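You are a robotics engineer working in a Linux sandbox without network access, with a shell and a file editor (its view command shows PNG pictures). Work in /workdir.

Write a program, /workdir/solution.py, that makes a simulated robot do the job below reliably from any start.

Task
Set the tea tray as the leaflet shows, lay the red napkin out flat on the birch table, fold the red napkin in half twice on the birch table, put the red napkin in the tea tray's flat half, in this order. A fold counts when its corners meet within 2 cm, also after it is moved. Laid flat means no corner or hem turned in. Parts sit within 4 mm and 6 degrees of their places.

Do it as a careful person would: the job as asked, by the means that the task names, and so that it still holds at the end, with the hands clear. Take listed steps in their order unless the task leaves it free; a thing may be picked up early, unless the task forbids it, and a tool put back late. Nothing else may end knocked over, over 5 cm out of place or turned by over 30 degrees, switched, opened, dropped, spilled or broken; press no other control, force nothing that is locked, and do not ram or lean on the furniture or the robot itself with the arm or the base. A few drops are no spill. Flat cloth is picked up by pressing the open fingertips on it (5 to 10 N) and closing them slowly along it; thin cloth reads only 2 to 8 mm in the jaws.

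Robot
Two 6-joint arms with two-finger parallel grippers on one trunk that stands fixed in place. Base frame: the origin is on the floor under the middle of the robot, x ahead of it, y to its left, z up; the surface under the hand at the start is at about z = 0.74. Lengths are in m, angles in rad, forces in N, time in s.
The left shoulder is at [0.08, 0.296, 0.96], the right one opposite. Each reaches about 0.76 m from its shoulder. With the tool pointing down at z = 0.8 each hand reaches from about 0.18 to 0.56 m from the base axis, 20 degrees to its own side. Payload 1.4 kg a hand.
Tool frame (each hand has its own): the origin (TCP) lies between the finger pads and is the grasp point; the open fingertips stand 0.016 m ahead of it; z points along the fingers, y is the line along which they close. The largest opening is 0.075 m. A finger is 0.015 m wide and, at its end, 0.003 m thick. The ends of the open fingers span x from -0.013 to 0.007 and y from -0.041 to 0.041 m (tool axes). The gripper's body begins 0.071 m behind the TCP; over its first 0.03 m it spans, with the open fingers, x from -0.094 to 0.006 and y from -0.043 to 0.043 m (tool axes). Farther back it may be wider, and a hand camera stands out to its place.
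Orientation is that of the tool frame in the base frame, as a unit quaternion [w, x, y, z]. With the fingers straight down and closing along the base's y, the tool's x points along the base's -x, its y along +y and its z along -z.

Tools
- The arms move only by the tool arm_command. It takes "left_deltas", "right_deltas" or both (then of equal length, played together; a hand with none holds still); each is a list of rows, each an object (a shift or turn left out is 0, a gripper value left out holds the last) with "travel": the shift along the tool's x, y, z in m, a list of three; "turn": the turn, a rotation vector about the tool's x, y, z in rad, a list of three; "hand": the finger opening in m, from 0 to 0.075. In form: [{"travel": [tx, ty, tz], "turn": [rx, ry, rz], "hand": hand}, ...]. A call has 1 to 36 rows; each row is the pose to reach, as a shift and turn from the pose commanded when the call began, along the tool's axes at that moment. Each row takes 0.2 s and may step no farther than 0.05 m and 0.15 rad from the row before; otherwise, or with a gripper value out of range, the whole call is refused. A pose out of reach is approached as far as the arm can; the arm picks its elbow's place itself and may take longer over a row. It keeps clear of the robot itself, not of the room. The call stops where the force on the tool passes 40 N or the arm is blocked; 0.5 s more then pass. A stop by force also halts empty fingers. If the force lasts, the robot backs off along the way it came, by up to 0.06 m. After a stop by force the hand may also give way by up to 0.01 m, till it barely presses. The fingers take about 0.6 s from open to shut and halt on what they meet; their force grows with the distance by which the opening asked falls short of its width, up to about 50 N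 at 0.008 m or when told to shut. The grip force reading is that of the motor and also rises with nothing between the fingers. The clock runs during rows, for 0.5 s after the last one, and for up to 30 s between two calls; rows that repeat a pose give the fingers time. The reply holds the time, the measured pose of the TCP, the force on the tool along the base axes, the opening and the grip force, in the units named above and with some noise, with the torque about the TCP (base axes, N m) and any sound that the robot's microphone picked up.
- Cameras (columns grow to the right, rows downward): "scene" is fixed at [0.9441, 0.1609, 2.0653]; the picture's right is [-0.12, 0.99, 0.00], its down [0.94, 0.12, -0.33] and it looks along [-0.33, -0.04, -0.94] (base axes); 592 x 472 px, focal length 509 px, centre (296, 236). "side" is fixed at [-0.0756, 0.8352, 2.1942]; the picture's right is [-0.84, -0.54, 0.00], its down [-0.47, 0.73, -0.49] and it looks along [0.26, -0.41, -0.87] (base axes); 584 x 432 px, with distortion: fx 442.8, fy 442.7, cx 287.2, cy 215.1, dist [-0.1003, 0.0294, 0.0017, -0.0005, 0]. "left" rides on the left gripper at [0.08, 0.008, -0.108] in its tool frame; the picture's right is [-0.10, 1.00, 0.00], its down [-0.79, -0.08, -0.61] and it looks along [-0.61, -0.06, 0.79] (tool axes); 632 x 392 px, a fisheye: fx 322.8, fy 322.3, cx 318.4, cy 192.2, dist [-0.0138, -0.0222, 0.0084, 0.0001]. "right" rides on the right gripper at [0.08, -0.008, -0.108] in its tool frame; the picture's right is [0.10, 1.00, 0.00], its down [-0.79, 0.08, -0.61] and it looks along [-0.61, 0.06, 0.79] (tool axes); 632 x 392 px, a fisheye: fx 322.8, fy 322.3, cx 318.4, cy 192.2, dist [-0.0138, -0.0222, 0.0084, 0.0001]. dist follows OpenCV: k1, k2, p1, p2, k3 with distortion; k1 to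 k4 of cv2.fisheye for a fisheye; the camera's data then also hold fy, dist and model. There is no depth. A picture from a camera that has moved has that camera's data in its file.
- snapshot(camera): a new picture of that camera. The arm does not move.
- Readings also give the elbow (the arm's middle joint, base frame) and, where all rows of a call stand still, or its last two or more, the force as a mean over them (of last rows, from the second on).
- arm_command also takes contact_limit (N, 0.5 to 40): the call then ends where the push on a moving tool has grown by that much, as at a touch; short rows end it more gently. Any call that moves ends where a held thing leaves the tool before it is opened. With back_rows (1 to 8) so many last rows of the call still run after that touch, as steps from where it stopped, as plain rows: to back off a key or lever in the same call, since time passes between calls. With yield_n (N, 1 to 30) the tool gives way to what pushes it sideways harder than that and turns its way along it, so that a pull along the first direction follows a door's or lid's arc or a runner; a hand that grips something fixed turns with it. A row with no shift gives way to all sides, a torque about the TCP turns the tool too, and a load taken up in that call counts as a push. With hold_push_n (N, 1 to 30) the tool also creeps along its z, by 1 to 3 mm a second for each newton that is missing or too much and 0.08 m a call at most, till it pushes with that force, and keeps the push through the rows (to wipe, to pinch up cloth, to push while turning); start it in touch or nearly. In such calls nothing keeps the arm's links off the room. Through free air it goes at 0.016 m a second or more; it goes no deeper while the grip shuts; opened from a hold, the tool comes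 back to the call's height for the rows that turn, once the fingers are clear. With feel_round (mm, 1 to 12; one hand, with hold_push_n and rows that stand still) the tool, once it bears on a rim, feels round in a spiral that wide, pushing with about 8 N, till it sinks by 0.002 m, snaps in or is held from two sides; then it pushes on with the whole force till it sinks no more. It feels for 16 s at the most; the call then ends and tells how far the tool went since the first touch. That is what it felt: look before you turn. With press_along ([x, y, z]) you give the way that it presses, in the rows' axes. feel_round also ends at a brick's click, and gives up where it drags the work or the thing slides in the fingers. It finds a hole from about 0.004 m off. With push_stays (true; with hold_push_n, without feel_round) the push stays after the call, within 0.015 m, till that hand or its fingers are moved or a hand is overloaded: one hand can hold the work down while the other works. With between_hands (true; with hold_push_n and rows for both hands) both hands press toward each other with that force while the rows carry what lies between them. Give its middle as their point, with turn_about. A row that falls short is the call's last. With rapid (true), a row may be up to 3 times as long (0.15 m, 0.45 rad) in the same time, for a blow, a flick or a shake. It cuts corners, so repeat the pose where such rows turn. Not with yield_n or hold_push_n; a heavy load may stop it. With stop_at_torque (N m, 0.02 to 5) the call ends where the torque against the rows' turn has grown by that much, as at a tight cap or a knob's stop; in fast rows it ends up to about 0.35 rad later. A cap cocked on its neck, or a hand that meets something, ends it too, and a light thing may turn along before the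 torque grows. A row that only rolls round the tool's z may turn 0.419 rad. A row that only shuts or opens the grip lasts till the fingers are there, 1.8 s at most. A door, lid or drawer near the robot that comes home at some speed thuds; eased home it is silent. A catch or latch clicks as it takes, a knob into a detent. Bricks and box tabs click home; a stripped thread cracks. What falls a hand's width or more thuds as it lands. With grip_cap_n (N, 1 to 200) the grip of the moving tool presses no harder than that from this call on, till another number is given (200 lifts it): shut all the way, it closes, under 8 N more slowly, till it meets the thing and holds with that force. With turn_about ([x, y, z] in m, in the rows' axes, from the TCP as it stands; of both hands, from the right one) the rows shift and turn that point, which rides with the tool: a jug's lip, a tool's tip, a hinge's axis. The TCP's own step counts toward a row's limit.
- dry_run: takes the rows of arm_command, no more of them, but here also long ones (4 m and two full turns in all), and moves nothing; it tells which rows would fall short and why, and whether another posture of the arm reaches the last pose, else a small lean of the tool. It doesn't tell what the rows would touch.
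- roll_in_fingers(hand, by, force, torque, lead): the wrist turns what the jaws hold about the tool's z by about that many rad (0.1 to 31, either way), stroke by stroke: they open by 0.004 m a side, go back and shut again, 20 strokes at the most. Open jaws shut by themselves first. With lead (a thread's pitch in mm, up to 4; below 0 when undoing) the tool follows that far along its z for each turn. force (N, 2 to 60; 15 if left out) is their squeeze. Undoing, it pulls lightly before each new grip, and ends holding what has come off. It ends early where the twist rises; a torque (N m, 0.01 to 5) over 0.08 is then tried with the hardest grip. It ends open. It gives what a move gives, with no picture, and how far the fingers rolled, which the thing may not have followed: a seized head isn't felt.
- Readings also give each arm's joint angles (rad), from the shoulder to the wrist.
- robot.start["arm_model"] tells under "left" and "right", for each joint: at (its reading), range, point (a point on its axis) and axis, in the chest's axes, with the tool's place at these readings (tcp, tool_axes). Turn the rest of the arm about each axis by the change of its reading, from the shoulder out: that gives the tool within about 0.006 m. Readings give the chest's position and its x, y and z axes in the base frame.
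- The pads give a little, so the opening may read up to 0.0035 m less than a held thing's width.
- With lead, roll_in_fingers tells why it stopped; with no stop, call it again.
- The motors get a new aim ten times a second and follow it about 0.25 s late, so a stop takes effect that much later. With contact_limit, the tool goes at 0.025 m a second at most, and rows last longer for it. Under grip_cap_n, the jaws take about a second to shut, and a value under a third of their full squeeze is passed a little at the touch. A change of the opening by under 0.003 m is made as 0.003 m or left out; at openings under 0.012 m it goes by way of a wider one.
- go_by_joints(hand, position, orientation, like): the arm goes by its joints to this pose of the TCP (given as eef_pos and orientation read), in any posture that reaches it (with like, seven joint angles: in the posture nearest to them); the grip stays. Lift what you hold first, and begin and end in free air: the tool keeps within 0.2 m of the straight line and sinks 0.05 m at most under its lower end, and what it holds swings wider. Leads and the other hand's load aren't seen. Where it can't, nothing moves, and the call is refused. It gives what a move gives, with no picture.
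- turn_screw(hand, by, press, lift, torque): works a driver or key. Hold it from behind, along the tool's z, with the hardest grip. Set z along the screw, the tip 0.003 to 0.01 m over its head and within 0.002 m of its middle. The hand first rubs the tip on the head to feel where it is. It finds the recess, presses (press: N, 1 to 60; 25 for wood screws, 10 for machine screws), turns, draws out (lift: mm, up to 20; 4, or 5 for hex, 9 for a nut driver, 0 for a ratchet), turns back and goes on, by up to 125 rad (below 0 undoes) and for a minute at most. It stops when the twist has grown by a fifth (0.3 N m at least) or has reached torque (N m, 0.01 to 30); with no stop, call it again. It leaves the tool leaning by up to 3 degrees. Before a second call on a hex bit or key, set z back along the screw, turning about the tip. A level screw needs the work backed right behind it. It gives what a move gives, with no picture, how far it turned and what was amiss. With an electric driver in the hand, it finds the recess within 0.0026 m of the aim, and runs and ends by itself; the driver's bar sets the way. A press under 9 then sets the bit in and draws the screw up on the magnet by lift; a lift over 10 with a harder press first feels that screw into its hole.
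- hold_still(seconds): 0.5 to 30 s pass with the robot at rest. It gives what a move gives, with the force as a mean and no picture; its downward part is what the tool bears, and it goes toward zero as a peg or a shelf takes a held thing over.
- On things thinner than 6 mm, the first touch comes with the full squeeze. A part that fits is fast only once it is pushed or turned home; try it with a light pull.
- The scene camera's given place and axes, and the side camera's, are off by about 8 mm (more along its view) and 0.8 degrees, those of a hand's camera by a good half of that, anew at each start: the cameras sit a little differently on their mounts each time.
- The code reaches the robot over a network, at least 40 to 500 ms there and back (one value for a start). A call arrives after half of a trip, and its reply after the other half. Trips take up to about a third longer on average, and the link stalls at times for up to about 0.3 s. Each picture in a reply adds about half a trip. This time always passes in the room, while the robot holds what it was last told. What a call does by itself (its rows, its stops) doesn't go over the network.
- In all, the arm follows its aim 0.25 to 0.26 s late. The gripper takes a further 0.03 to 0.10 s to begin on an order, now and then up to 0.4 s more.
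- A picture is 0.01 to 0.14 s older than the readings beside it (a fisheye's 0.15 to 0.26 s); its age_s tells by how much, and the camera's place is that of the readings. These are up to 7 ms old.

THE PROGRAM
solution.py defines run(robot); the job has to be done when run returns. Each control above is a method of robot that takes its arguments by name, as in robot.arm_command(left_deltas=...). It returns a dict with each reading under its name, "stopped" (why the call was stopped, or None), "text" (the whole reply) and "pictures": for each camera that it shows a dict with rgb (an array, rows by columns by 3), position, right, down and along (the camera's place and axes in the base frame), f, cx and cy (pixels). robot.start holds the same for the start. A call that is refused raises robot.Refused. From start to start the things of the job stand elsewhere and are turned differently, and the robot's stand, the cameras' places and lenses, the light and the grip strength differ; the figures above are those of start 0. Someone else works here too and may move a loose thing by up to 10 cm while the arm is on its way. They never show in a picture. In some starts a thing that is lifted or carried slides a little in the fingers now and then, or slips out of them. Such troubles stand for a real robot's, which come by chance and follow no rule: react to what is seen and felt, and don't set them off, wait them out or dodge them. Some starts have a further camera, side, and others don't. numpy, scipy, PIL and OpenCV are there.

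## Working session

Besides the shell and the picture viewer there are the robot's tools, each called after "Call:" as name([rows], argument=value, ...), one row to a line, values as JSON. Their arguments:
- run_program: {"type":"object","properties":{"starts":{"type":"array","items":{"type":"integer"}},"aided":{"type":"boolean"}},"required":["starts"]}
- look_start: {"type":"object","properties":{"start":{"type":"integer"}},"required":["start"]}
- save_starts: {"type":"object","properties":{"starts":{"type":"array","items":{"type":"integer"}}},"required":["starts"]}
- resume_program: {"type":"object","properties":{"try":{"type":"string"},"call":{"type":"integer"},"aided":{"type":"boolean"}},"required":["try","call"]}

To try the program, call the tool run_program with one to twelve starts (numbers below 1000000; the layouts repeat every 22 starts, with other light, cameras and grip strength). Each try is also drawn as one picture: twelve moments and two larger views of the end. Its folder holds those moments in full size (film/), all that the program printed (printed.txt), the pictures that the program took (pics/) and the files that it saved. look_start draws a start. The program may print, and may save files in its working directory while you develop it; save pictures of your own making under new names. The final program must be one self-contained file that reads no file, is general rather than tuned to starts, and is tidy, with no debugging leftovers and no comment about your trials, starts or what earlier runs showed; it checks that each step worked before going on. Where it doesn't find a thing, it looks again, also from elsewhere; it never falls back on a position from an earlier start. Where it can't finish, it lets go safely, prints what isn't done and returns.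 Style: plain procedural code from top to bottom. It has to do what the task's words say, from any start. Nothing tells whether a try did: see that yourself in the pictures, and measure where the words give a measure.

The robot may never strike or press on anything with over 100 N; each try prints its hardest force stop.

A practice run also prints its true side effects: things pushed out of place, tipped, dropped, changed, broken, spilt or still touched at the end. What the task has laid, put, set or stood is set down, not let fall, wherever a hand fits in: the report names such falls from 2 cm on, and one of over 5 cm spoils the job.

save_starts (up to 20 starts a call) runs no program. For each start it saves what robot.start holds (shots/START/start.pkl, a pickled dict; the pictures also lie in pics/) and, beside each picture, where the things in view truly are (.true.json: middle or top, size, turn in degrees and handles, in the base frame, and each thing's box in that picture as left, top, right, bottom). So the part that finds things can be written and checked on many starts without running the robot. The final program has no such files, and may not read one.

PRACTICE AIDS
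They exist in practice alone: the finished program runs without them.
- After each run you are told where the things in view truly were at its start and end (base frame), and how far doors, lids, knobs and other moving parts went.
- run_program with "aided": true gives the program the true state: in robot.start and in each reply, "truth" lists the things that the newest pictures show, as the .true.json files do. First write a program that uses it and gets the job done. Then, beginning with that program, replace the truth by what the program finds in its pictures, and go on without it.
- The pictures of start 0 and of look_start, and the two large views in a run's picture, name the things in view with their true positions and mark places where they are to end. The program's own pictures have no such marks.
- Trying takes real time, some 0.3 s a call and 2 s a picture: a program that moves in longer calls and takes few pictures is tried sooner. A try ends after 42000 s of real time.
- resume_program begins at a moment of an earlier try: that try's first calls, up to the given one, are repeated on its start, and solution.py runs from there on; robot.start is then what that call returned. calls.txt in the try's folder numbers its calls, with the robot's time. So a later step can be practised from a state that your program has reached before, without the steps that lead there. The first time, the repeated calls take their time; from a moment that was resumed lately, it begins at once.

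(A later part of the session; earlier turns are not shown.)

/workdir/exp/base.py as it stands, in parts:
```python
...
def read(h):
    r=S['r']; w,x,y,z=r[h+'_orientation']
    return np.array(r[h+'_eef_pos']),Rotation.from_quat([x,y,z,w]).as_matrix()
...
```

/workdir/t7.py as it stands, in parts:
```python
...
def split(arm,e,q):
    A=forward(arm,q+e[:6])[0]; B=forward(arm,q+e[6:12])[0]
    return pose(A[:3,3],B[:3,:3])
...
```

```bash
cd /workdir && cat src/e_cloth.py src/g_lay.py
```

```text
# ---------------------------------------------------------------- seeing the napkin

CELL = 0.002                               # of the map on which the napkin is drawn, and between points of its outline
SIDE = 0.31                                # of the napkin


def map_axes(w):
    table = w["places"]["table"]
    return table[0] + np.arange(-0.48, 0.3, CELL), table[1] + np.arange(-0.68, 0.4, CELL)


def red_map(w, view, level=0.002):
    """A map of the table from a picture: 1 where it shows the napkin, -1 where something else, 0 where nothing."""
    tint = top_view(view, tints(w, view), *map_axes(w), level)
    shows = top_view(view, view["free"], *map_axes(w), level) > 0.99
    (xs, ys), (x, y, z) = map_axes(w), view["pose"][:3, 3]
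    shows &= np.hypot(xs[:, None] - x, ys - y) < 2.5 * (z - TABLE_Z)
    shows &= (np.abs(xs - w["places"]["table"][0]) < TABLE[0] + 0.02)[:, None] & (ys > w["places"]["table"][1] - TABLE[1] - 0.02)
    return shows * np.where((tint[..., 0] > 0.27) & (tint[..., 1] > -0.08), 1, -1).astype(np.float32)


def smoothed(ring_of_points, reach):
    weights = np.hanning(2 * reach + 3)[1:-1]
    return sum(np.roll(ring_of_points, by - reach, 0) * weight for by, weight in enumerate(weights / weights.sum()))


def evenly_spaced(points):
    along = np.r_[0, np.cumsum(np.linalg.norm(np.diff(points, axis=0), axis=1))]
    return np.transpose([np.interp(np.arange(0, along[-1], CELL), along, values) for values in points.T])


def napkin_outline(w, red):
    """Evenly spaced points round the largest red patch of a map, anticlockwise."""
    patches = cv2.morphologyEx(np.uint8(red > 0), cv2.MORPH_OPEN, np.ones((2, 2), np.uint8), anchor=(0, 0))
    patches = np.roll(patches, (1, 1), (0, 1))
    cells = max(cv2.findContours(patches, cv2.RETR_EXTERNAL, cv2.CHAIN_APPROX_NONE)[0], key=cv2.contourArea)[:, 0]
    xs, ys = map_axes(w)
    return evenly_spaced(smoothed(np.c_[xs[cells[:, 1]], ys[cells[:, 0]]], 2))


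def cross(a, b):
    return a[..., 0] * b[..., 1] - a[..., 1] * b[..., 0]


def bearing(v):
    return np.arctan2(v[..., 1], v[..., 0])


def toward(angle):
    return np.stack([np.cos(angle), np.sin(angle)], -1)


def wrapped(angle, period=2 * np.pi):
    return (angle + period / 2) % period - period / 2


def area_of(outline):
    return cross(outline, np.roll(outline, -1, 0)).sum() / 2


def corner_marks(outline):
    """How much each point of an outline looks like a corner of the napkin (0 to 1), and the way inward from it."""
    marks = 1
    for reach, angle, leeway in ((7, 100, 30), (14, 95, 28), (24, 92, 30)):
        ahead, behind = (unit(np.roll(outline, by, 0) - outline) for by in (-reach, reach))
        inside = (bearing(behind) - bearing(ahead)) % (2 * np.pi)
        marks = marks / (1 + ((inside / DEG - angle) / leeway) ** 2)
    return marks, bearing(ahead) + inside / 2


def likely_corners(outline):
    """The indices of an outline's most corner-like points."""
    marks = corner_marks(outline)[0]
    return np.flatnonzero((marks >= np.max([np.roll(marks, by) for by in range(-12, 13)], 0)) & (marks > 0.02))


def likely_hems(outline):
    """Pairs of likely corners with a whole hem between them, anticlockwise, as (mark, first, second); the best first."""
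    marks, hems = corner_marks(outline)[0], []
    for first in likely_corners(outline):
        for second in likely_corners(outline):
            hem = np.roll(outline, -first, 0)[:(second - first) % len(outline) + 1]
            length, span = len(hem) * CELL, np.linalg.norm(hem[-1] - hem[0])
            if 0.55 * SIDE < length < 1.15 * SIDE:
                notches = np.maximum(-wrapped(np.diff(bearing(np.diff(hem[::8], axis=0)))), 0).sum()
                doubt = ((length - 0.97 * SIDE) / 0.08) ** 2 + ((length - span) / 0.1) ** 2 + (notches / 0.7) ** 2
                doubt += 4 * (length < SIDE - 0.025 and area_of(outline) > 0.8 * SIDE ** 2)
                hems.append((np.sqrt(marks[first] * marks[second]) / (1 + doubt), first, second))
    return sorted(hems, reverse=True)


def turned(points, angle):
    return np.asarray(points) @ rot(angle * UP)[:2, :2].T


def sides_of(corners):
    return np.roll(corners, -1, 0) - corners


def beyond(corners, points):
    """How far points lie outside a polygon whose corners run anticlockwise (below 0: inside)."""
    return cross(points[:, None] - corners, unit(sides_of(corners))).max(1)


def four_corners(outline):
    """The corners of the four straight sides that fit an outline best, anticlockwise."""
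    corners = cv2.boxPoints(cv2.minAreaRect(np.float32(outline))).astype(float)
    corners = corners[::int(np.sign(area_of(corners)))]

    def misfit(x):
        return np.r_[beyond(x.reshape(4, 2), outline), 0.1 * (x - corners.ravel())]

    return least_squares(misfit, corners.ravel(), loss="cauchy", f_scale=0.002).x.reshape(4, 2)


def tips_of(outline):
    """The indices of a four-cornered outline's corners, anticlockwise."""
    corners = four_corners(outline)
    ways = unit(sides_of(corners))
    return (outline @ (np.roll(ways, 1, 0) - ways).T).argmax(0)


def side_middles(outline):
    """The middles of a four-cornered outline's sides, anticlockwise."""
    tips = tips_of(outline)
    return outline[(tips + (np.roll(tips, -1) - tips) % len(outline) // 2) % len(outline)]


def hems_of(outline):
    """A napkin's outline as edges to look for in pictures."""
    along = np.c_[unit(np.roll(outline, -2, 0) - np.roll(outline, 2, 0)), 0 * outline[:, 0]]
    return outline_of(np.c_[outline, 0 * outline[:, 0] + TABLE_Z + 0.002], along, np.cross(along, UP), (0, 0.7, 0.3))[::3]


def shows_napkin(red):
    """Whether a map holds a red patch that is large enough to be the napkin."""
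    areas = cv2.connectedComponentsWithStats(np.uint8(red > 0))[2][1:, cv2.CC_STAT_AREA]
    return areas.max(initial=0) * CELL ** 2 > 0.08 * SIDE ** 2


def see_napkin(w):
    """The map of the napkin and its outline, seen with the hands out of the way, or else by their cameras."""
    park(w)
    red = red_map(w, take(w, w["fixed"][0]))
    if not shows_napkin(red):
        for hand, targets in calibration_poses(w).items():
            for target in targets:
                travel(w, hand, target)
                red = np.sign(2 * red_map(w, look(w, hand)) + red)
            park(w, [hand])
    if not shows_napkin(red):
        raise RuntimeError("the napkin is nowhere to be seen on the table")
    return red, napkin_outline(w, red)


# ---------------------------------------------------------------- laying the napkin flat

MIDDLE = -0.295                            # the napkin is worked on this far from the table's middle line
LAYING = [(0.1, 0, 0.05), (0.4, 0.115, 0.16), (0.7, 0.23, 0.23), (1, 0.355, 0.255), (1, 0.275, 0.18), (1, 0.195, 0.1),
          (1, 0.12, 0.06), (1, 0.057, 0.048), (1, 0, 0)]


def table_spot(w, ahead, aside):
    """A spot given by its distance from the table's near edge and from its middle line."""
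    return apply(on_table(w["places"]["table"]), (ahead - TABLE[0], aside, 0))[:2]


def table_coords(w, spots):
    """The distances of spots from the table's near edge and from its middle line."""
    return turned(np.asarray(spots) - w["places"]["table"][:2], -w["places"]["table"][2]) + (TABLE[0], 0)


def rim_of(middle, angle, halves):
    """Points round a rectangle."""
    points = grid((1, 0.25), (1, 0.25))
    return middle + turned(points[np.abs(points).max(1) == 1] * halves, angle)


def free_room(w, spots):
    """How far some spots keep from the tray, the drying board and the leaflet; and from the table's edges."""
    tray, board, table = (turned(spots - w["places"][name][:2], -w["places"][name][2]) for name in ("tray", "board", "table"))
    things = [np.max(np.abs(tray) - TRAY, -1), np.max(np.abs(board) - BOARD, -1), np.max((0, -0.18) - table, -1)]
    return np.min(things), np.min(np.array(TABLE) - np.abs(table))


def crease_spots(middle, across, reach):
    """The hands' spots on a line: the left hand's to the left, as seen along the direction `across`."""
    return {hand: middle + side * reach * toward(across + np.pi / 2) for hand, side in zip(HANDS, (1, -1))}


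def taking_mark(w, spots, closing):
    """How well the hands can pinch the cloth at their spots, closing in a direction."""
    askew = {hand: (hand in spots) * (30 * wrapped(TURNS, np.pi) ** 2 + SLIDING) for hand in HANDS}
    which, _, marks = stances(w, spots, {hand: closing for hand in spots}, askew)
    return np.max(marks - np.add.outer(*(askew[hand][which[hand]] for hand in HANDS)) / 2)


def tipped(trail, angle):
    """The rotation vector that tilts fingers which point down toward a direction."""
    return angle * np.cross(np.r_[toward(trail), 0], UP)


def plan_lay(w, spots, closings):
    """The best way to hang the napkin up by spots on two opposite hems, whichever hand takes which, and to draw it over
    the table toward the near edge: a mark and the routes."""
    plans, ahead = [], w["places"]["table"][2]
    for hands in (HANDS, HANDS[::-1]):
        taken = dict(zip(hands, spots))
        turn = wrapped(ahead - bearing(taken["left"] - taken["right"]) + np.pi / 2)
        choices = [(-0.3 * (hands != HANDS) - 3 * abs(aside) - 0.3 * abs(tip_over),
                    crease_spots(table_spot(w, -0.012, MIDDLE + aside), ahead, SIDE / 2 - 0.015),
                    {hand: ahead for hand in HANDS}, turn, toward(ahead), tipped(ahead, tip_over), LAYING)
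                   for aside, tip_over in grid((0.02, 0.02), (30 * DEG, 15 * DEG))]
        plans.append(plan_carry(w, taken, dict(zip(hands, closings)), choices, (4, 4, 1, 0.5), 0.032))
    return max(plans, key=lambda plan: plan[0])


def lay_by_hem(w, red, routes):
    """Hang the napkin up and draw it down onto the table; and if enough of it lies there to hold the rest, on over the
    near edge, so that the end beyond the fingers falls open. False if it couldn't be taken."""
    if not take_cloth(w, red, routes, 7):
        return False
    along = unit(routes["left"][-1][:3, 3] - routes["right"][-1][:3, 3])
    slack = {hand: route[:1] + [shifted(step, -0.02 * side * along) for step in route[1:-1]]
             for (hand, route), side in zip(sorted(routes.items()), (1, -1))}
    held = carry(w, slack, 0.15, 0.014)
    rows = map_axes(w)[0] > table_spot(w, 0.13, MIDDLE)[0]
    lying = np.sum(red_map(w, take(w, w["fixed"][0]))[rows] > 0) * CELL ** 2 / SIDE
    print("  lying", held, round(lying * 1000))  #DBG
    share = np.clip((lying - 0.045) / 0.04, 0.15, 1) if held else 0.15
    ends = {hand: shifted(route[-1], (aim(w, hand) - route[-2])[:3, 3] + (1 - share) * (route[-2] - route[-1])[:3, 3] * (1, 1, 0))
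            for hand, route in routes.items()}
    move_hands(w, {hand: [between(aim(w, hand), shifted(end, 0.025 * UP), 0.8), end] for hand, end in ends.items()}, 0.08, rest=2)
    shot(w, "laid", HANDS)  #DBG
    withdraw(w, HANDS, 0.03)
    return True


def full_square(outline):
    """The corners that the napkin would have if all of its outline that isn't turned in stayed where it is."""
    def corners_of(x):
        return x[:2] + np.array([(0, 0), (1, 0), (1, 1), (0, 1)]) @ toward(x[2:]) * SIDE

    def misfit(x):
        gaps = beyond(corners_of(x), outline) / 0.003
        return np.r_[np.where(gaps > 0, gaps / 2, np.tanh(gaps / 2)), (x[3] - x[2] - np.pi / 2) / DEG / 2]

    corners = four_corners(outline)
    starts = [np.r_[corner, angle, angle + np.pi / 2] for corner, side in zip(corners, bearing(sides_of(corners)))
              for angle in (side, side - 8 * DEG)]
    return corners_of(min((least_squares(misfit, start, max_nfev=30) for start in starts), key=lambda found: found.cost).x)


def is_flat(outline, curled=False):
    """Whether an outline is that of the whole napkin: four full, straight hems that end in sharp corners, or in
    `curled` ones, which stand up a little and so look blunt."""
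    corners = four_corners(outline)
    sharp = corner_marks(outline)[0][(tips_of(outline)[:, None] + np.arange(-4, 5)) % len(outline)].max(1)
    return (max(cdist(corners, outline).min(1).max(), np.abs(beyond(corners, outline)).max()) < 0.0135 + 0.002 * curled
            and (curled or sharp.min() > 0.16) and np.linalg.norm(sides_of(corners), axis=1).min() > SIDE - 0.011)


def far_side_is_flat(outline):
    """Whether the side of an outline that is farthest from the robot is a full, straight hem with square corners."""
    corners = four_corners(outline)
    corners = np.roll(corners, -np.argmax((corners + sides_of(corners) / 2)[:, 0]), 0)
    sides, points = sides_of(corners), outline[beyond(corners[:2], outline) < 0.08]
    return (np.linalg.norm(sides[0]) > SIDE - 0.016 and cdist(corners[:2], outline).min(1).max() < 0.018
            and np.abs(beyond(corners, points)).max() < 0.016 and np.abs(unit(sides[[1, 3]]) @ unit(sides[0])).max() < 0.2)


def near_side(w, outline):
    """The left and the right end of the side that is nearest to the robot."""
    points = full_square(outline) if area_of(outline) > 0.75 * SIDE ** 2 else outline
    ahead, aside = table_coords(w, points).T
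    return np.array([points[np.argmax(side * aside - 1.2 * ahead)] for side in (1, -1)])


def spread(w, red, outline):
    """Draw a heap out by the near corner on its roomier side."""
    marks, inward = corner_marks(outline)
    ahead, aside = table_coords(w, outline).T
    side = np.sign(MIDDLE - aside.mean())
    corner = max(likely_corners(outline), key=lambda index: marks[index] + 8 * (side * aside[index] - ahead[index]))
    path = [outline[corner] + 0.028 * toward(inward[corner]), table_spot(w, 0.075, MIDDLE - 0.025 + 0.17 * side)]
    slide(w, red, [{hand: path} for hand in HANDS])


def push_over_edge(w, red, outline, depth, back):
    """With a hand near each side, `depth` behind the near hem, stretch the napkin and slide that hem over the table's
    edge, where what is turned under falls open. With `back`, draw it up again."""
    ends, options = near_side(w, outline), []
    along = unit(ends[0] - ends[1])
    behind, aside = cross(outline - ends.mean(0), along), (outline - ends.mean(0)) @ along
    for depth in depth - np.array([0, 0.02, 0.04]):
        gaps = np.abs(behind - min(depth, 0.7 * behind.max()))
        sides = aside[gaps < gaps.min() + 0.004]
        sides = np.array([sides.max() - 0.04, sides.min() + 0.04])
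        stretch = np.clip(0.12 - (sides[0] - sides[1]) / 2, 0.005, 0.03)
        options.append({hand: [ends.mean(0) + side * along + depth * turned(along, -np.pi / 2)]
                        + [table_spot(w, ahead, MIDDLE + side + sign * stretch) for ahead in [0.03] + back * [depth + 0.04]]
                        for hand, side, sign in zip(HANDS, sides, (1, -1))})
    return slide(w, red, options)


def draw_up(w, red, outline, dip):
    """Take the napkin near its far side, let `dip` of its length down over the table's edge, and draw it up again."""
    ahead, aside = table_coords(w, outline).T
    far = ahead[np.abs(aside - aside.mean()) < 0.045]
    far, corners = far[far > far.mean()].min(), four_corners(outline)
    askew = wrapped(bearing(sides_of(corners)[np.argmax((corners + sides_of(corners) / 2)[:, 0])]), np.pi / 2)
    askew *= area_of(outline) > 0.7 * SIDE ** 2
    paths = [[table_spot(w, far - inset, aside.mean()), table_spot(w, max(0.04, min(far, SIDE - dip if dip else far) - inset), aside.mean()),
              table_spot(w, min(SIDE + 0.03, far + 0.115) - inset, MIDDLE + 0.02)] for inset in (0.055, 0.08, 0.105)]
    slide(w, red, [{"right": path} for path in paths], [np.pi / 2 + askew, np.pi / 2, np.pi / 2])


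def lay_by_best_hem(w, red, outline, hems, inset):
    """Lay the napkin by one of `hems`, each a mark and two indices of its outline. False if none could be taken.

    The fingers take the hems on either side of it, clear of the corners, whose tips would stay bent.
    """
    best = (-np.inf, None)
    for mark, first, second in hems[:4]:
        stretches = outline[(np.array([[first], [second]]) + np.outer((-1, 1), np.arange(12, 39))) % len(outline)]
        closings = bearing(stretches[:, -1] - stretches[:, 0])
        worth, routes = plan_lay(w, stretches.mean(1) + inset * toward(closings + (-np.pi / 2, np.pi / 2)), closings)
        print("  hem", round(mark, 2), np.round(table_coords(w, outline[[first, second]]), 2).tolist(), round(worth, 2), routes and describe(routes))  #DBG
        if routes:
            best = max(best, (max(worth, -1) + 4 * mark, routes), key=lambda plan: plan[0])
    return bool(best[1]) and lay_by_hem(w, red, best[1])


def shift_napkin(w, red, outline, middle, turn):
    """Slide the napkin till its middle is at a spot, and turn it, with a hand on each side."""
    corners = four_corners(outline)
    centre, way = corners.mean(0), middle - corners.mean(0)
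    side = np.argmax(sides_of(corners)[:, 1])
    along = sides_of(corners)[side] / 2 - 0.04 * unit(sides_of(corners)[side])
    lead = np.clip(cross(unit(along), way) / 0.15, -0.3, 0.3) * sides_of(corners)[(side + 1) % 4]
    slide(w, red, [{hand: [centre + spot, middle + turned(spot, turn)]
                    for hand, spot in zip(HANDS, (lead + share * along, lead - share * along))} for share in (1, 0.7)])


def shake_out(w, red, spot):
    """Lift the napkin by its top layer at a spot, so that its folds fall open, and draw it down again."""
    trails = w["places"]["table"][2] + np.array([-45, 45]) * DEG
    choices = [(0, table_spot(w, 0.09, MIDDLE - 0.15 * np.sin(trail)), trail) for trail in trails]
    steps = [(0.1, 0, 0.05), (0.5, 0.12, 0.2), (1, 0.24, 0.3), (1, 0.12, 0.15), (1, 0, 0)]
    _, routes = max((plan_carry(w, {hand: spot}, {hand: 0}, [(worth, {hand: end}, {hand: 0}, 0, toward(trail), 0 * UP, steps)
                                                             for worth, end, trail in choices], (0, 0, 0.3, 0.05), 0.015)
                     for hand in HANDS), key=lambda plan: plan[0])
    print("  shake", round(_, 2), routes and describe(routes))  #DBG
    if routes and take_cloth(w, red, routes, 6):
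        carry(w, routes, 0.15)
        withdraw(w, list(routes), 0.03)


def lay_flat(w):
    """Lay the napkin out till it is flat. Returns its map and its outline."""
    done = []
    for _ in range(24):
        red, outline = see_napkin(w)
        area = area_of(outline) / SIDE ** 2
        since = done[len(done) - done[::-1].index("lay"):] if "lay" in done else done
        overhangs, far_side_flat = table_coords(w, outline)[:, 0].min() < 0.004, area > 0.6 and far_side_is_flat(outline)
        shot(w, "flat", w["fixed"][:1]); checkpoint(w, "flat%d" % _); corners = four_corners(outline)  #DBG
        print("FLAT", done[-1:], round(area, 3), np.round(np.linalg.norm(sides_of(corners), axis=1) * 1000), np.round(cdist(corners, outline).min(1) * 1000), round(np.abs(beyond(corners, outline)).max() * 1000), "far flat", far_side_flat)  #DBG
        if not overhangs and is_flat(outline, done.count("dip") > 2):
            return red, outline
        if done[-1:] == ["push"] or done[-1:] == ["lay"] and far_side_flat:
            draw_up(w, red, outline, 0.12 + 0.035 * since.count("dip"))
            done.append("dip")
        elif overhangs and done[-1:] != ["spread"] and done[-3:] != ["draw"] * 3:
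            draw_up(w, red, outline, 0)
            done.append("draw")
        elif area < 0.42 and "spread" not in since[-2:]:
            spread(w, red, outline)
            done.append("spread")
        elif far_side_flat and since.count("push") < 2:
            push_over_edge(w, red, outline, 0.085, False)
            done.append("push")
        elif done[-1:] in (["comb"], ["draw"], ["dip"]):
            laid = lay_by_best_hem(w, red, outline, likely_hems(outline), 0.015 + 0.006 * ("miss" in since))
            done.append("lay" if laid else "miss")
        else:
            push_over_edge(w, red, outline, 0.12, True)
            done.append("comb")
    raise RuntimeError("the napkin could not be laid flat")
```

```bash
cd /workdir; cat t75.py | head -50; python3 t75.py 112 113 114
```

```text
# t75.py RUN,.. : fold-2 grasp statistics
import sys,glob,re
N=lambda s:[int(float(x)) for x in re.findall(r'-?\d+\.?\d*',s)]
for r in sys.argv[1].split(','):
  for d in sorted(glob.glob(f'runs/{r}_start*')):
    out=''
    for l in open(d+'/dbg.txt'):
        if l.startswith('  press'): pr=re.sub(r"[{}'()\[\],]|array",' ',l[8:]); pr=' '.join(pr.split()[1:5])
        if l.startswith('  fold'): fo=re.sub(r"['{} ]",'',l.strip())[4:]
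        if l.startswith('SHOT') and l.split()[2] in('ridge','took') and 'sides' in l:
            s=sorted(N(l.split('sides')[1].split('diag')[0]))[2:]; w=N(l.split(' w ')[1]); top=l.split()[8]
            out+=f' [{pr}] L{w[0]} top{top} {s}' if 'ridge' in l else f' -> {s} R{w[1]}'
        if l.startswith('FOLD2') and out: print(d[5:8],d[14:],fo.ljust(55),out,' gap',max(map(int,re.findall(r':(\d+)',l)))); out=''
112 242 0.51l:[(-62,40),(-73,42)],r:[(-242,30),(90,41)]          [: 2.6 -2.2 -0.2] L20 top75 [284, 293] -> [231, 237] R35  gap 21
112 243 0.72l:[(-62,30),(-90,41)],r:[(-242,40),(90,31)]          [: 2. -1.5 -1.8] L23 top78 [280, 286] -> [208, 236] R30  gap 21
112 244 0.3l:[(-61,40),(-73,42)],r:[(-61,30),(-90,36)]           [: 2.4 -2.8 -0.] L22 top76 [287, 289] -> [225, 230] R36  gap 23
112 245 0.76l:[(-75,40),(-73,42)],r:[(-255,40),(90,41)]          [: 1.6 -2.1 -0.4] L19 top77 [284, 292] -> [233, 237] R28  gap 17
112 246 0.27l:[(-62,30),(-90,31)],r:[(-242,40),(90,41)]          [: 0.4 -0.4 -2.1] L23 top80 [271, 284] -> [217, 231] R26  gap 53
112 248 0.72l:[(-60,40),(-75,46)],r:[(-240,30),(90,22)]          [: 2.2 -1.6 -3.4] L20 top78 [271, 277] -> [205, 230] R31  gap 19
112 250 0.43l:[(-44,40),(-90,49)],r:[(-44,30),(-90,22)]          [: 1.9 -1.8 -1.2] L22 top77 [286, 291] -> [231, 235] R33  gap 10
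112 252 0.57l:[(-45,40),(-73,42)],r:[(-225,30),(90,41)]          [: 1.6 -0.7 0.] L19 top79 [287, 299] -> [250, 262] R27  gap 27
112 254 0.85l:[(-73,40),(-90,41)],r:[(-253,40),(90,31)]          [: 2. -3. -3.] L22 top78 [284, 291] -> [220, 222] R35  gap 13
112 256 0.18l:[(-58,40),(-90,49)],r:[(-238,20),(90,14)]          [: 1.4 -1.3 -4.4] L21 top76 [284, 288] -> [238, 244] R31  gap 11
112 258 0.85l:[(-59,40),(-90,41)],r:[(-239,40),(90,31)]          [: 1.7 -1.5 -1.2] L21 top81 [280, 284] -> [227, 233] R37  gap 13
```

```bash
cd /workdir && cat t55.py; cat src_dev.py; python3 t55.py 114 ridge 4 0.6
```

```text
# t55.py RUN_startK,.. tags : hand picture or top view (true corners) at SHOTs
from dv import *
import sys,dv
ims=[];L=[]
def top(w,v,T,left,res=.0013):
    tb=w['places']['table']; xs=tb[0]+np.arange(0.02,-.45,-res); ys=tb[1]+np.arange(left,left-.47,-res)
    im=np.clip(top_view(v,v['rgb'],xs,ys,.004),0,255).astype(np.uint8).copy()
    P=lambda p:(int((ys[0]-p[1])/res),int((xs[0]-p[0])/res))
    if 'red napkin' in T:
        c=apply(on_table(tb)@inverse(on_table(np.r_[T['birch table']['top'][:2],0])),T['red napkin']['own_corners'])
        for i,p in enumerate(c):
            cv2.circle(im,P(p),2,(0,255,255),-1); cv2.putText(im,str(i),np.add(P(p),[(-12,-4),(4,-4),(4,12),(-12,12)][i]).tolist(),0,.45,(0,255,255),1)
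    return im
for d in sum([sorted(glob.glob(f'runs/{r}*')) for r in sys.argv[1].split(',')],[]):
    run=d[5:]; log=load(run)
    for l in open(d+'/dbg.txt'):
        if l.startswith('SHOT') and l.split()[2] in sys.argv[2].split(','):
            c=int(l.split()[1]); w=state(run,c); tag=l.split()[2]
            while c<len(log) and log[c][0]=='snapshot':
                v=view_at(w,log,c); c+=1
                if v['name'] in HANDS: im=cv2.resize(np.uint8(255*(v['rgb'][:,120:512]/255)**.75),(362,362),interpolation=cv2.INTER_AREA)
                else: im=top(w,v,v['truth'],.37 if tag=='tray' else -.03)
                ims.append(im); L.append(f'{run[:3]} {run[9:]} {tag}')
                if v['name'] not in HANDS: break
    dv._L.clear()
sheet(ims,'a',int(sys.argv[3]) if len(sys.argv)>3 else 4,float(sys.argv[4]) if len(sys.argv)>4 else 1,L)

# ---- dev wrapper
import pickle, sys, os, traceback, time
np.set_printoptions(precision=4,suppress=True,linewidth=170)
class Logged:
    def __init__(s,robot): s.r=robot; s.start=robot.start; s.Refused=robot.Refused; s.log=[('start',{},dict(robot.start))]; s.truth={}; s.states={}; s.note(robot.start); s.t=0
    def note(s,r):
        for t in r.get('truth') or []: s.truth[t['name']]=t
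        s.t=r.get('t',getattr(s,'t',0))
    def __getattr__(s,name):
        def call(**kw):
            r=getattr(s.r,name)(**kw); s.log.append((name,kw,r)); s.note(r)
            x=[l[:230] for l in r['text'].split('\n') if not l.startswith(('left_','right_','chest','t:','left joints allow','right joints allow','taken','stops so far','head pan'))]
            if x: print('  !!',len(s.log)-1,r.get('t'),x[0][:32]+' (contact)' if 'changed by as much as was asked' in x[0] else x)
            return r
        return call
def checkpoint(w,tag):
    pickle.dump({k:v for k,v in w.items() if k!='robot'},open(f'w_{tag}.pkl','wb')); print('CHECKPOINT',tag,'call',len(w['robot'].log)-1,'t',w['robot'].t)
def remember(w):
    if hasattr(w['robot'],'states'): w['robot'].states[len(w['robot'].log)]=pickle.dumps({k:v for k,v in w.items() if k not in('robot','reading')})
def restore(robot,path):
    w=pickle.load(open(path,'rb')); w['robot']=robot; return w
def truth(w,name):
    t=getattr(w['robot'],'truth',{}).get(name)
    return t and ((t['centre'],t['tilt']) if name in PARTS else t)
def tcorners(w):
    T=w['robot'].truth; tb=T['birch table']['top']
    return apply(on_table(w['places']['table'])@inverse(on_table(np.r_[tb[:2],0])),T['red napkin']['own_corners'])
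def shot(w,tag,cams=('scene',)):
    remember(w)
    for c in cams: take(w,c)
    t=w['robot'].truth.get('red napkin')
    if not t: print('SHOT',len(w['robot'].log)-len(cams),tag,'t',round(w['robot'].t)); return
    c=np.array(t['own_corners']); I=lambda x: np.round(np.array(x)*1000).astype(int).tolist()
    print('SHOT',len(w['robot'].log)-len(cams),tag,'t',round(w['robot'].t),'open',t['lies_open'],'top',I(t['top_z']-.74),'sides',I(np.linalg.norm(c-np.roll(c,-1,0),axis=1)),'diag',I(np.linalg.norm(c[:2]-c[2:],axis=1)),'z',I(c[:,2]-.74),'w',I([opening(w,'left')*10,opening(w,'right')*10]))
def describe(routes):
    return {h[0]:[tuple(int(x) for x in np.round([(bearing(r[i][:2,1])-np.pi/2)/DEG,np.arccos(-r[i][2,2])/DEG])) for i in (0,-1)] for h,r in routes.items()}
def resumed(robot,path):
    w=restore(robot,path); w['reading']=robot.hold_still(seconds=.5); settle(w); return w
def run_number(): return int(os.getcwd().split('/')[-1].split('_')[0])
def start_number(): return int(os.getcwd().split('start')[-1].split('_')[0])
def gaps(w):
    if 'red napkin' not in w['robot'].truth: return ''
    c=tcorners(w); return ' '.join(f'{i}{j}:{int(np.linalg.norm(c[i]-c[j])*1000)}' for i in range(4) for j in range(i))
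def tell(w,tag,o):
    c=four_corners(o); shot(w,tag,w['fixed'][:1]); print(tag.upper(),gaps(w),np.round(np.linalg.norm(sides_of(c),axis=1)*1000),round(np.abs(beyond(c,o)).max()*1000),round(area_of(o)/SIDE**2,3)); checkpoint(w,tag+'_%d'%(len(w['robot'].log)-1))
_run=run
def run(robot):
    out=sys.stdout; sys.stdout=open('dbg.txt','w',buffering=1); robot=Logged(robot)
    try: _run(robot)
    except Exception: traceback.print_exc(file=sys.stdout); print('CRASH',traceback.format_exc()[-300:],file=out)
    finally:
        for e in robot.log:
            for p in (e[2].get('pictures') or {}).values():
                if isinstance(p.get('rgb'),np.ndarray): p['jpg']=None
        pickle.dump(robot.log,open('log.pkl','wb')); pickle.dump(robot.states,open('states.pkl','wb')); sys.stdout=out
```

```bash
cd /workdir && python3 t75.py 113,114; python3 t55.py 114,113 ridge 5 0.8
```

```text
113 247 0.64l:[(-58,40),(-90,49)],r:[(-238,30),(90,22)]          [: 2.1 -1.7 -1.] L23 top75 [283, 287] -> [235, 237] R29  gap 10
113 251 0.39l:[(-60,40),(-90,48)],r:[(-240,30),(90,36)]          [: 1.9 -0.9 -0.2] L20 top75 [282, 286] -> [231, 234] R29  gap 21
113 257 0.76l:[(-58,40),(-73,42)],r:[(-238,40),(90,41)]          [: 1.7 -1.6 -0.7] L22 top79 [283, 286] -> [233, 237] R31  gap 16
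113 259 0.42l:[(-60,40),(-90,48)],r:[(-240,30),(90,36)]          [: 2.3 -3.9 0.5] L20 top75 [288, 293] -> [236, 239] R31  gap 7
113 260 0.3l:[(-60,40),(-73,42)],r:[(-60,30),(-90,36)]           [: 1.5 -2.3 1.4] L21 top73 [284, 289] -> [231, 236] R35  gap 15
113 262 0.46l:[(-43,40),(-90,49)],r:[(-43,30),(-90,22)]          [: 1.7 -1.9 -1.] L23 top76 [290, 296] -> [236, 240] R32  gap 14
113 263 0.72l:[(-57,40),(-90,49)],r:[(-237,30),(90,22)]          [: 0.9 -1.6 -2.3] L21 top80 [290, 296] -> [247, 258] R18  gap 120
113 264 0.58l:[(-61,40),(-90,48)],r:[(-241,30),(90,41)]          [: 2.7 -1.7 0.2] L18 top70 [304, 312] -> [304, 312] R0  gap 40
113 277 0.44l:[(-43,40),(-73,47)],r:[(-43,30),(-90,36)]          [: 1.5 -1.4 -1.4] L21 top77 [284, 288] -> [229, 233] R28  gap 13
114 287 0.16l:[(-59,40),(-90,41)],r:[(-239,40),(90,22)]          [: 1. -0.4 -1.3] L20 top77 [280, 287] -> [228, 238] R31  gap 10
114 289 0.06l:[(-76,40),(-90,48)],r:[(-256,40),(90,41)]          [: 0.3 -3. -1.4] L20 top76 [276, 284] -> [232, 239] R36  gap 14
114 291 0.34l:[(-57,40),(-90,49)],r:[(-237,30),(90,22)]          [: 1.9 -1.9 -2.6] L19 top78 [275, 283] -> [234, 240] R36  gap 11
114 292 0.58l:[(-57,40),(-90,49)],r:[(-237,30),(90,22)]          [: 2.2 -2.2 0.7] L21 top76 [283, 287] -> [216, 234] R29  gap 30
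114 294 0.32l:[(-45,40),(-90,49)],r:[(-45,30),(-90,22)]          [: 2.6 -2.3 -0.6] L20 top77 [297, 297] -> [229, 240] R120  gap 54
114 295 -0.15l:[(-61,40),(-90,48)],r:[(-61,30),(-90,36)]         [: 1.7 -2.7 -1.3] L29 top76 [286, 295] -> [231, 236] R31  gap 15
114 296 0.22l:[(-44,40),(-90,48)],r:[(-44,30),(-90,36)]          [: 1.1 -1.2 0.9] L20 top79 [292, 303] -> [255, 275] R125  gap 91
114 298 -0.47l:[(-45,48),(-73,47)],r:[(-45,20),(-90,36)]         [: 1.5 -1.9 -2.8] L21 top79 [284, 288] -> [236, 237] R30  gap 7
114 300 0.67l:[(-62,40),(-90,41)],r:[(-242,30),(90,31)]          [: 1.3 -1.1 -2.3] L21 top77 [278, 281] -> [230, 235] R34  gap 18
```

View /workdir/v/a.png

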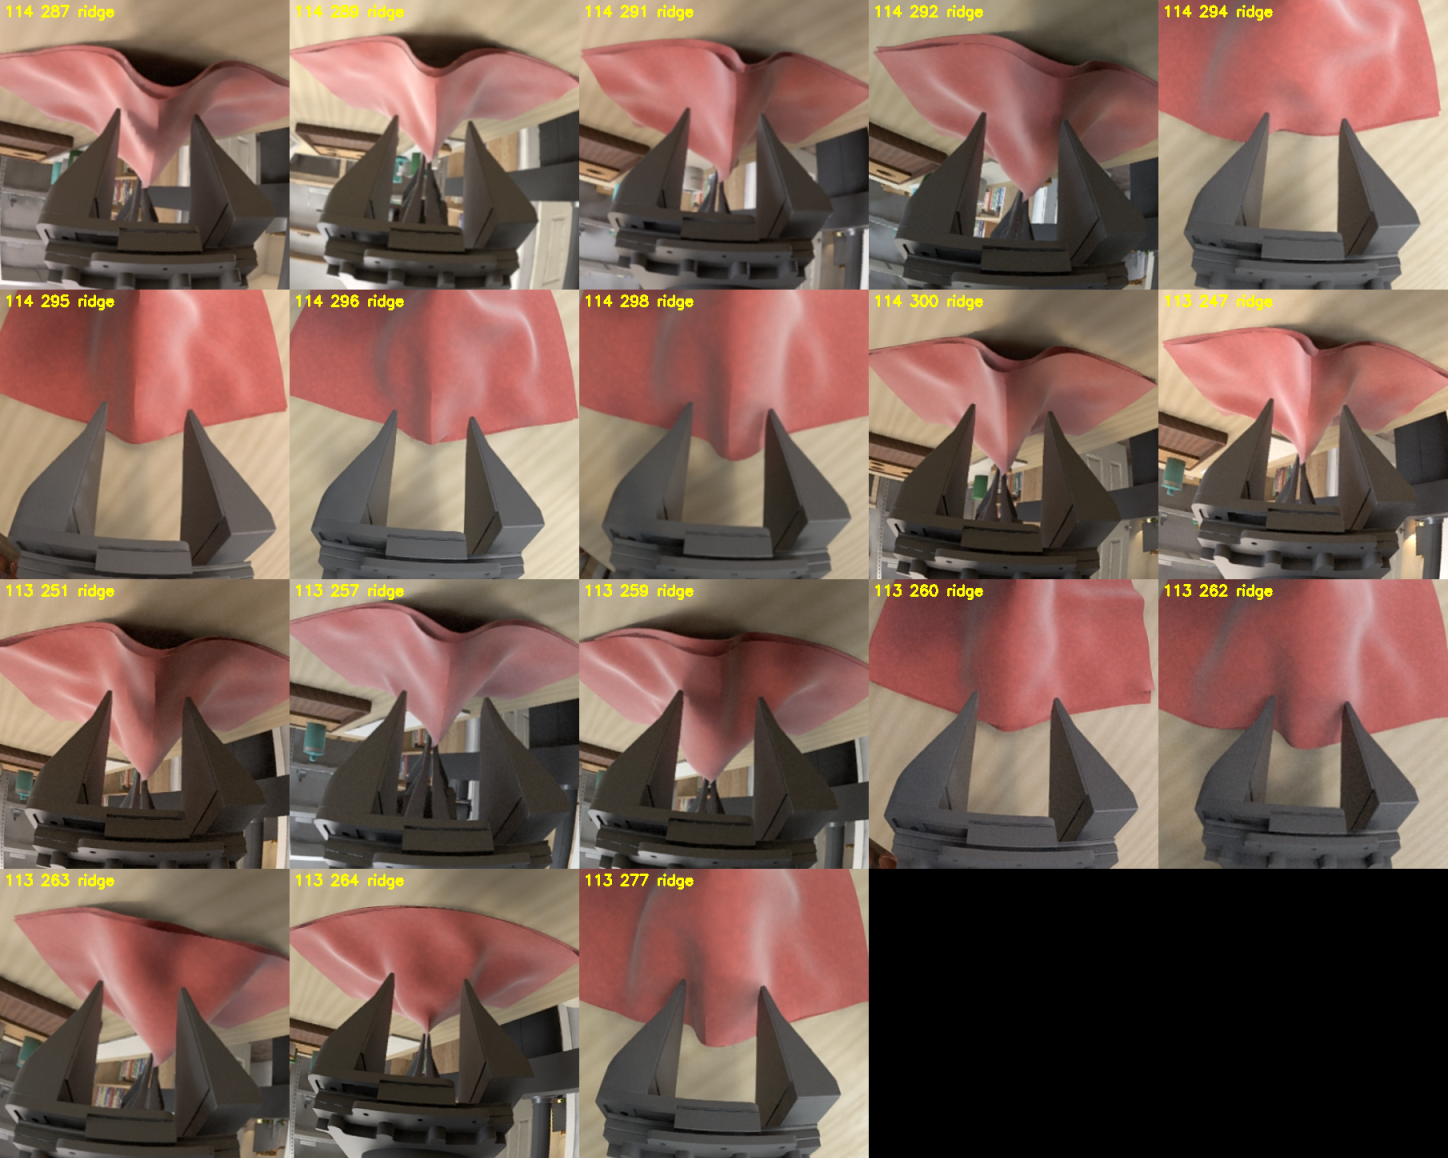

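```bash
cd /workdir && cat > t84.py <<'E'
# t84.py RUNS : fold-1 stats
import sys,glob,re
for r in sys.argv[1].split(','):
  for d in sorted(glob.glob(f'runs/{r}_start*')):
    L=open(d+'/dbg.txt').read().split('\n')
    for i,l in enumerate(L):
        if l.startswith('FOLD1'):
            j=max(k for k in range(i) if L[k].startswith('  fold'))
            c=lambda s:' '.join(re.sub(r"[{}'()\[\],]|array|np.float64",' ',s).split())
            seg=L[j:i]
            fl=[x for x in L[:j] if x.startswith('FLAT')][-1]
            g=sorted(map(int,re.findall(r':(\d+)',l)))[:2]
            print(d[5:8],d[14:],g,re.sub(r"['{} ]",'',L[j])[4:].ljust(54),[c(x[8:]) for x in seg if x.startswith('  pinch')][-1],[c(x[7:]) for x in seg if x.startswith('  taut')][-1:],l[l.index('['):],'!!' if any(x.startswith('  !!') for x in seg) else '')
E
python3 t84.py 112,113,114; diff <(sed -n '/^def press(/,/^def pinch/p' src_bak14/f_hands.py) <(sed -n '/^def press(/,/^def pinch/p' src/f_hands.py)
```

```text
112 242 [1, 13] 2.22l:[(-89,10),(-150,36)],r:[(-269,20),(-5,31)]       l : 0.0078 -0.3 0. -1.4 r : 0.0017 0.6 -1.3 -1.1 ['2 309. 290. 273.'] [146. 314. 157. 312.] 8 0.494 
112 243 [13, 20] 2.54l:[(-87,30),(-132,39)],r:[(-267,10),(30,36)]       l : 0.002 3.3 -3.7 -0.8 r : 0.0019 0.4 -2.8 -0.9 ['2 317. 295. 277.'] [153. 328. 148. 314.] 8 0.501 
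112 244 [1, 11] 2.17l:[(-83,10),(-132,39)],r:[(-263,20),(-5,31)]       l : 0.0022 2.1 -0.7 -1.1 r : 0.002 1.2 -3.5 -0.7 ['2 307. 289. 269.'] [151. 314. 155. 313.] 6 0.499 
112 245 [4, 11] 1.77l:[(-84,10),(-148,42)],r:[(-264,20),(-20,31)]      l : 0.0019 2.4 -0.3 -0.8 r : 0.0019 3.1 -1.2 -1.7 ['2 307. 283. 272.'] [149. 315. 156. 310.] 8 0.497 
112 246 [1, 5] 2.19l:[(87,30),(30,35)],r:[(87,10),(12,34)]            l : 0.0018 2.8 -3.5 -0.8 r : 0.0021 1. -3.7 -1.4 ['1 304. 286. 280.'] [152. 315. 151. 315.] 12 0.495 
112 248 [8, 11] 2.66l:[(-83,20),(-132,35)],r:[(-263,10),(48,34)]       l : 0.0019 2.9 -3.2 -0.8 r : 0.0019 2.3 -1.3 -1.3 ['1 289. 272. 268.'] [156. 316. 151. 315.] 5 0.504 
112 250 [3, 8] 2.25l:[(-88,30),(-117,44)],r:[(-268,20),(27,38)]       l : 0.0021 4.8 -5.2 -1.1 r : 0.0021 2.3 -3.3 -0.9 ['2 306. 290. 270.'] [152. 314. 155. 317.] 6 0.505 
112 252 [2, 7] 2.67l:[(-80,10),(-135,36)],r:[(-260,10),(80,31)]       l : 0.0019 -2.6 3. -0.9 r : 0.0019 2.2 -0.6 -1.4 ['1 299. 283. 271.'] [154. 313. 157. 314.] 6 0.505 
112 254 [7, 8] 2.36l:[(82,0),(15,36)],r:[(82,0),(33,35)]              l : 0.0019 1.5 -3.5 -1.4 r : 0.0022 3.5 -1.6 -1.6 ['1 308. 295. 278.'] [154. 315. 153. 315.] 3 0.503 
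112 256 [4, 11] 2.87l:[(-83,0),(-132,35)],r:[(-263,0),(30,35)]         l : 0.0021 0.4 2.4 -1.4 r : 0.0021 1.6 -2.3 -1.1 ['2 315. 296. 276.'] [154. 316. 153. 314.] 3 0.503 
112 258 [3, 6] 2.43l:[(-84,0),(-132,35)],r:[(-264,0),(65,35)]         l : 0.0021 -0.3 2.6 -1.1 r : 0.0021 2.9 -1.1 -1.5 ['1 298. 285. 273.'] [154. 310. 154. 312.] 4 0.497 
113 247 [6, 8] 2.4l:[(-84,30),(-132,39)],r:[(-264,0),(30,35)]         l : 0.0021 4.2 -4.6 -0.6 r : 0.0021 1.3 -1.8 -0.8 ['1 292. 278. 268.'] [156. 315. 152. 317.] 4 0.507 
113 251 [2, 8] 2.27l:[(-88,10),(-150,36)],r:[(-268,20),(-5,31)]       l : 0.0023 2.9 -1.6 -1.2 r : 0.002 0.9 -1.2 -1.1 ['2 311. 293. 272.'] [144. 315. 157. 312.] 8 0.493 
113 253 [3, 9] 2.04l:[(-88,40),(-135,45)],r:[(-268,20),(27,38)]       l : 0.002 2.8 -4.8 -0.9 r : 0.002 -0.5 -1.7 -1.2 ['2 311. 292. 272.'] [150. 314. 156. 319.] 31 0.484 
113 257 [6, 8] 1.8l:[(-85,10),(-132,39)],r:[(-265,20),(-5,31)]        l : 0.002 4. -1.2 -1. r : 0.002 1.5 -2.5 -1.1 ['1 301. 282. 273.'] [150. 315. 154. 310.] 7 0.494 
113 259 [1, 5] 2.33l:[(-78,10),(-150,36)],r:[(-258,20),(12,35)]       l : 0.0022 1.4 -0.3 -1. r : 0.0022 1.2 -2. -1.3 ['2 311. 292. 271.'] [152. 311. 155. 315.] 2 0.5 
113 260 [12, 15] 1.78l:[(-84,20),(-158,54)],r:[(-264,20),(12,38)]       l : 0.002 3.4 -4.2 -1.2 r : 0.0021 1.2 -1.9 -1.4 ['2 304. 290. 267.'] [151. 312. 155. 315.] 5 0.5 !!
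113 262 [3, 5] 2.36l:[(-85,20),(-135,40)],r:[(-265,20),(27,38)]       l : 0.0021 5.5 -5.5 -1.2 r : 0.002 1.5 -0.8 -1.1 ['2 311. 294. 274.'] [152. 312. 155. 317.] 6 0.504 
113 263 [5, 8] 2.75l:[(-82,0),(-132,34)],r:[(-262,10),(48,34)]        l : 0.0021 1.4 1.6 -0.9 r : 0.0021 1.9 -0.7 -1.5 ['1 295. 279. 270.'] [155. 313. 152. 315.] 4 0.502 
113 264 [3, 10] 2.25l:[(-81,10),(-150,36)],r:[(-261,20),(-5,31)]       l : 0.002 2.5 0. -1.3 r : 0.002 0.4 -3.4 -1.2 ['2 309. 290. 271.'] [145. 314. 157. 313.] 8 0.493 
113 277 [4, 10] 2.2l:[(-90,20),(-117,44)],r:[(-270,20),(27,38)]        l : 0.0021 4. -3.1 -0.8 r : 0.0021 2.1 -3.1 -0.9 ['2 314. 290. 271.'] [150. 312. 154. 315.] 13 0.496 
114 287 [9, 13] 2.53l:[(-91,20),(-132,39)],r:[(89,10),(30,36)]         l : 0.002 3.1 -4.6 -1.3 r : 0.002 0.1 -3.7 -1.5 ['2 313. 298. 273.'] [155. 320. 151. 313.] 4 0.503 
114 288 [6, 29] 1.99l:[(-88,20),(-132,44)],r:[(-268,20),(12,38)]       l : 0.0017 5.3 -5.2 -1.4 r : 0.0017 0.2 -2.2 -0.9 ['1 297. 283. 273.'] [135. 314. 149. 303.] 19 0.46 !!
114 289 [6, 10] 1.84l:[(-88,10),(-148,42)],r:[(-268,20),(-20,31)]      l : 0.002 0.9 -0.3 -1.4 r : 0.002 1. -0.3 -1.4 ['1 300. 284. 274.'] [149. 313. 156. 311.] 6 0.495 
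114 290 [3, 7] 2.26l:[(86,20),(30,36)],r:[(86,10),(48,39)]            l : 0.0021 0.6 -2.2 -1.7 r : 0.0019 -1. -4.2 -1. ['1 301. 284. 273.'] [154. 309. 154. 333.] 4 0.511 
114 291 [7, 11] 2.35l:[(-86,30),(-132,39)],r:[(-266,0),(30,35)]        l : 0.0019 4.5 -5.1 -0.7 r : 0.0022 0.4 -2.3 -1.4 ['1 294. 280. 269.'] [157. 318. 150. 316.] 5 0.507 
114 292 [7, 10] 2.85l:[(-81,10),(-132,35)],r:[(-261,0),(30,35)]        l : 0.002 1.6 -0.2 -1.3 r : 0.002 2.5 -2.3 -1.1 ['1 302. 284. 278.'] [157. 317. 152. 316.] 4 0.509 
114 294 [8, 20] 2.29l:[(-91,30),(-117,44)],r:[(89,20),(27,38)]         l : 0.002 3.9 -6.1 -1.1 r : 0.002 0.9 -0.8 -1.2 ['2 309. 291. 271.'] [141. 311. 152. 316.] 11 0.481 
114 295 [5, 11] 2.27l:[(-85,10),(-150,36)],r:[(-265,20),(-5,31)]       l : 0.0021 2. -0.6 -1.3 r : 0.002 -0.4 -3.1 -1.1 ['2 306. 290. 269.'] [144. 315. 156. 311.] 11 0.49 
114 296 [8, 25] 2.37l:[(-79,0),(-135,35)],r:[(-259,20),(80,30)]        l : 0.0023 0.1 2.2 -1.1 r : 0.002 2.8 0.4 -1.2 ['2 306. 284. 265.'] [151. 324. 156. 312.] 15 0.496 
114 298 [1, 5] 2.26l:[(-85,10),(-135,36)],r:[(-265,20),(45,40)]       l : 0.0021 1.6 -0.2 -1.6 r : 0.0019 1.2 -1.9 -1.4 ['2 310. 294. 273.'] [156. 311. 156. 317.] 3 0.509 
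114 300 [6, 8] 2.71l:[(-85,0),(-132,35)],r:[(-265,0),(48,35)]         l : 0.0021 1.3 1.6 -1.2 r : 0.0021 0.9 -2.5 -1.2 ['2 312. 293. 275.'] [155. 316. 153. 315.] 5 0.505 
5c5
<     for push in (force / 2, force, force):
---
>     for push in np.multiply(force, (0.5, 0.8, 1.1)):
```

```bash
cd /workdir && cat t65.py | head -30; python3 t65.py 114_start288,114_start294,114_start296 fold1 6 6 0.75
```

```text
# t65.py RUN_startK[:n],.. tag : the hand pictures (hang, laid) before the n-th SHOT tag, and the top view
from dv import *
import sys,dv
exec(open('t55.py').read().split('for d in')[0].split('ims=[];L=[]')[1])
ims=[];L=[]
for spec in sys.argv[1].split(','):
    run,n=(spec.split(':')+['0'])[:2]; log=load(run)
    shots=[(int(l.split()[1]),l.split()[2]) for l in open(f'runs/{run}/dbg.txt') if l.startswith('SHOT')]
    k=[i for i,s in enumerate(shots) if s[1]==sys.argv[2]][int(n)]
    for c,tag in shots[k-int(sys.argv[3]):k+1]:
        w=state(run,c)
        while c<len(log) and log[c][0]=='snapshot':
            v=view_at(w,log,c); c+=1
            if v['name'] in HANDS: im=cv2.resize(np.uint8(255*(v['rgb'][:,120:512]/255)**.75),(362,362),interpolation=cv2.INTER_AREA)
            else: im=top(w,v,v['truth'],-.03)
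            ims.append(im); L.append(f'{run[9:]} {tag} {v["name"]}')
            if v['name'] not in HANDS: break
    dv._L.clear()
sheet(ims,'a',int(sys.argv[4]),float(sys.argv[5]),L)
```

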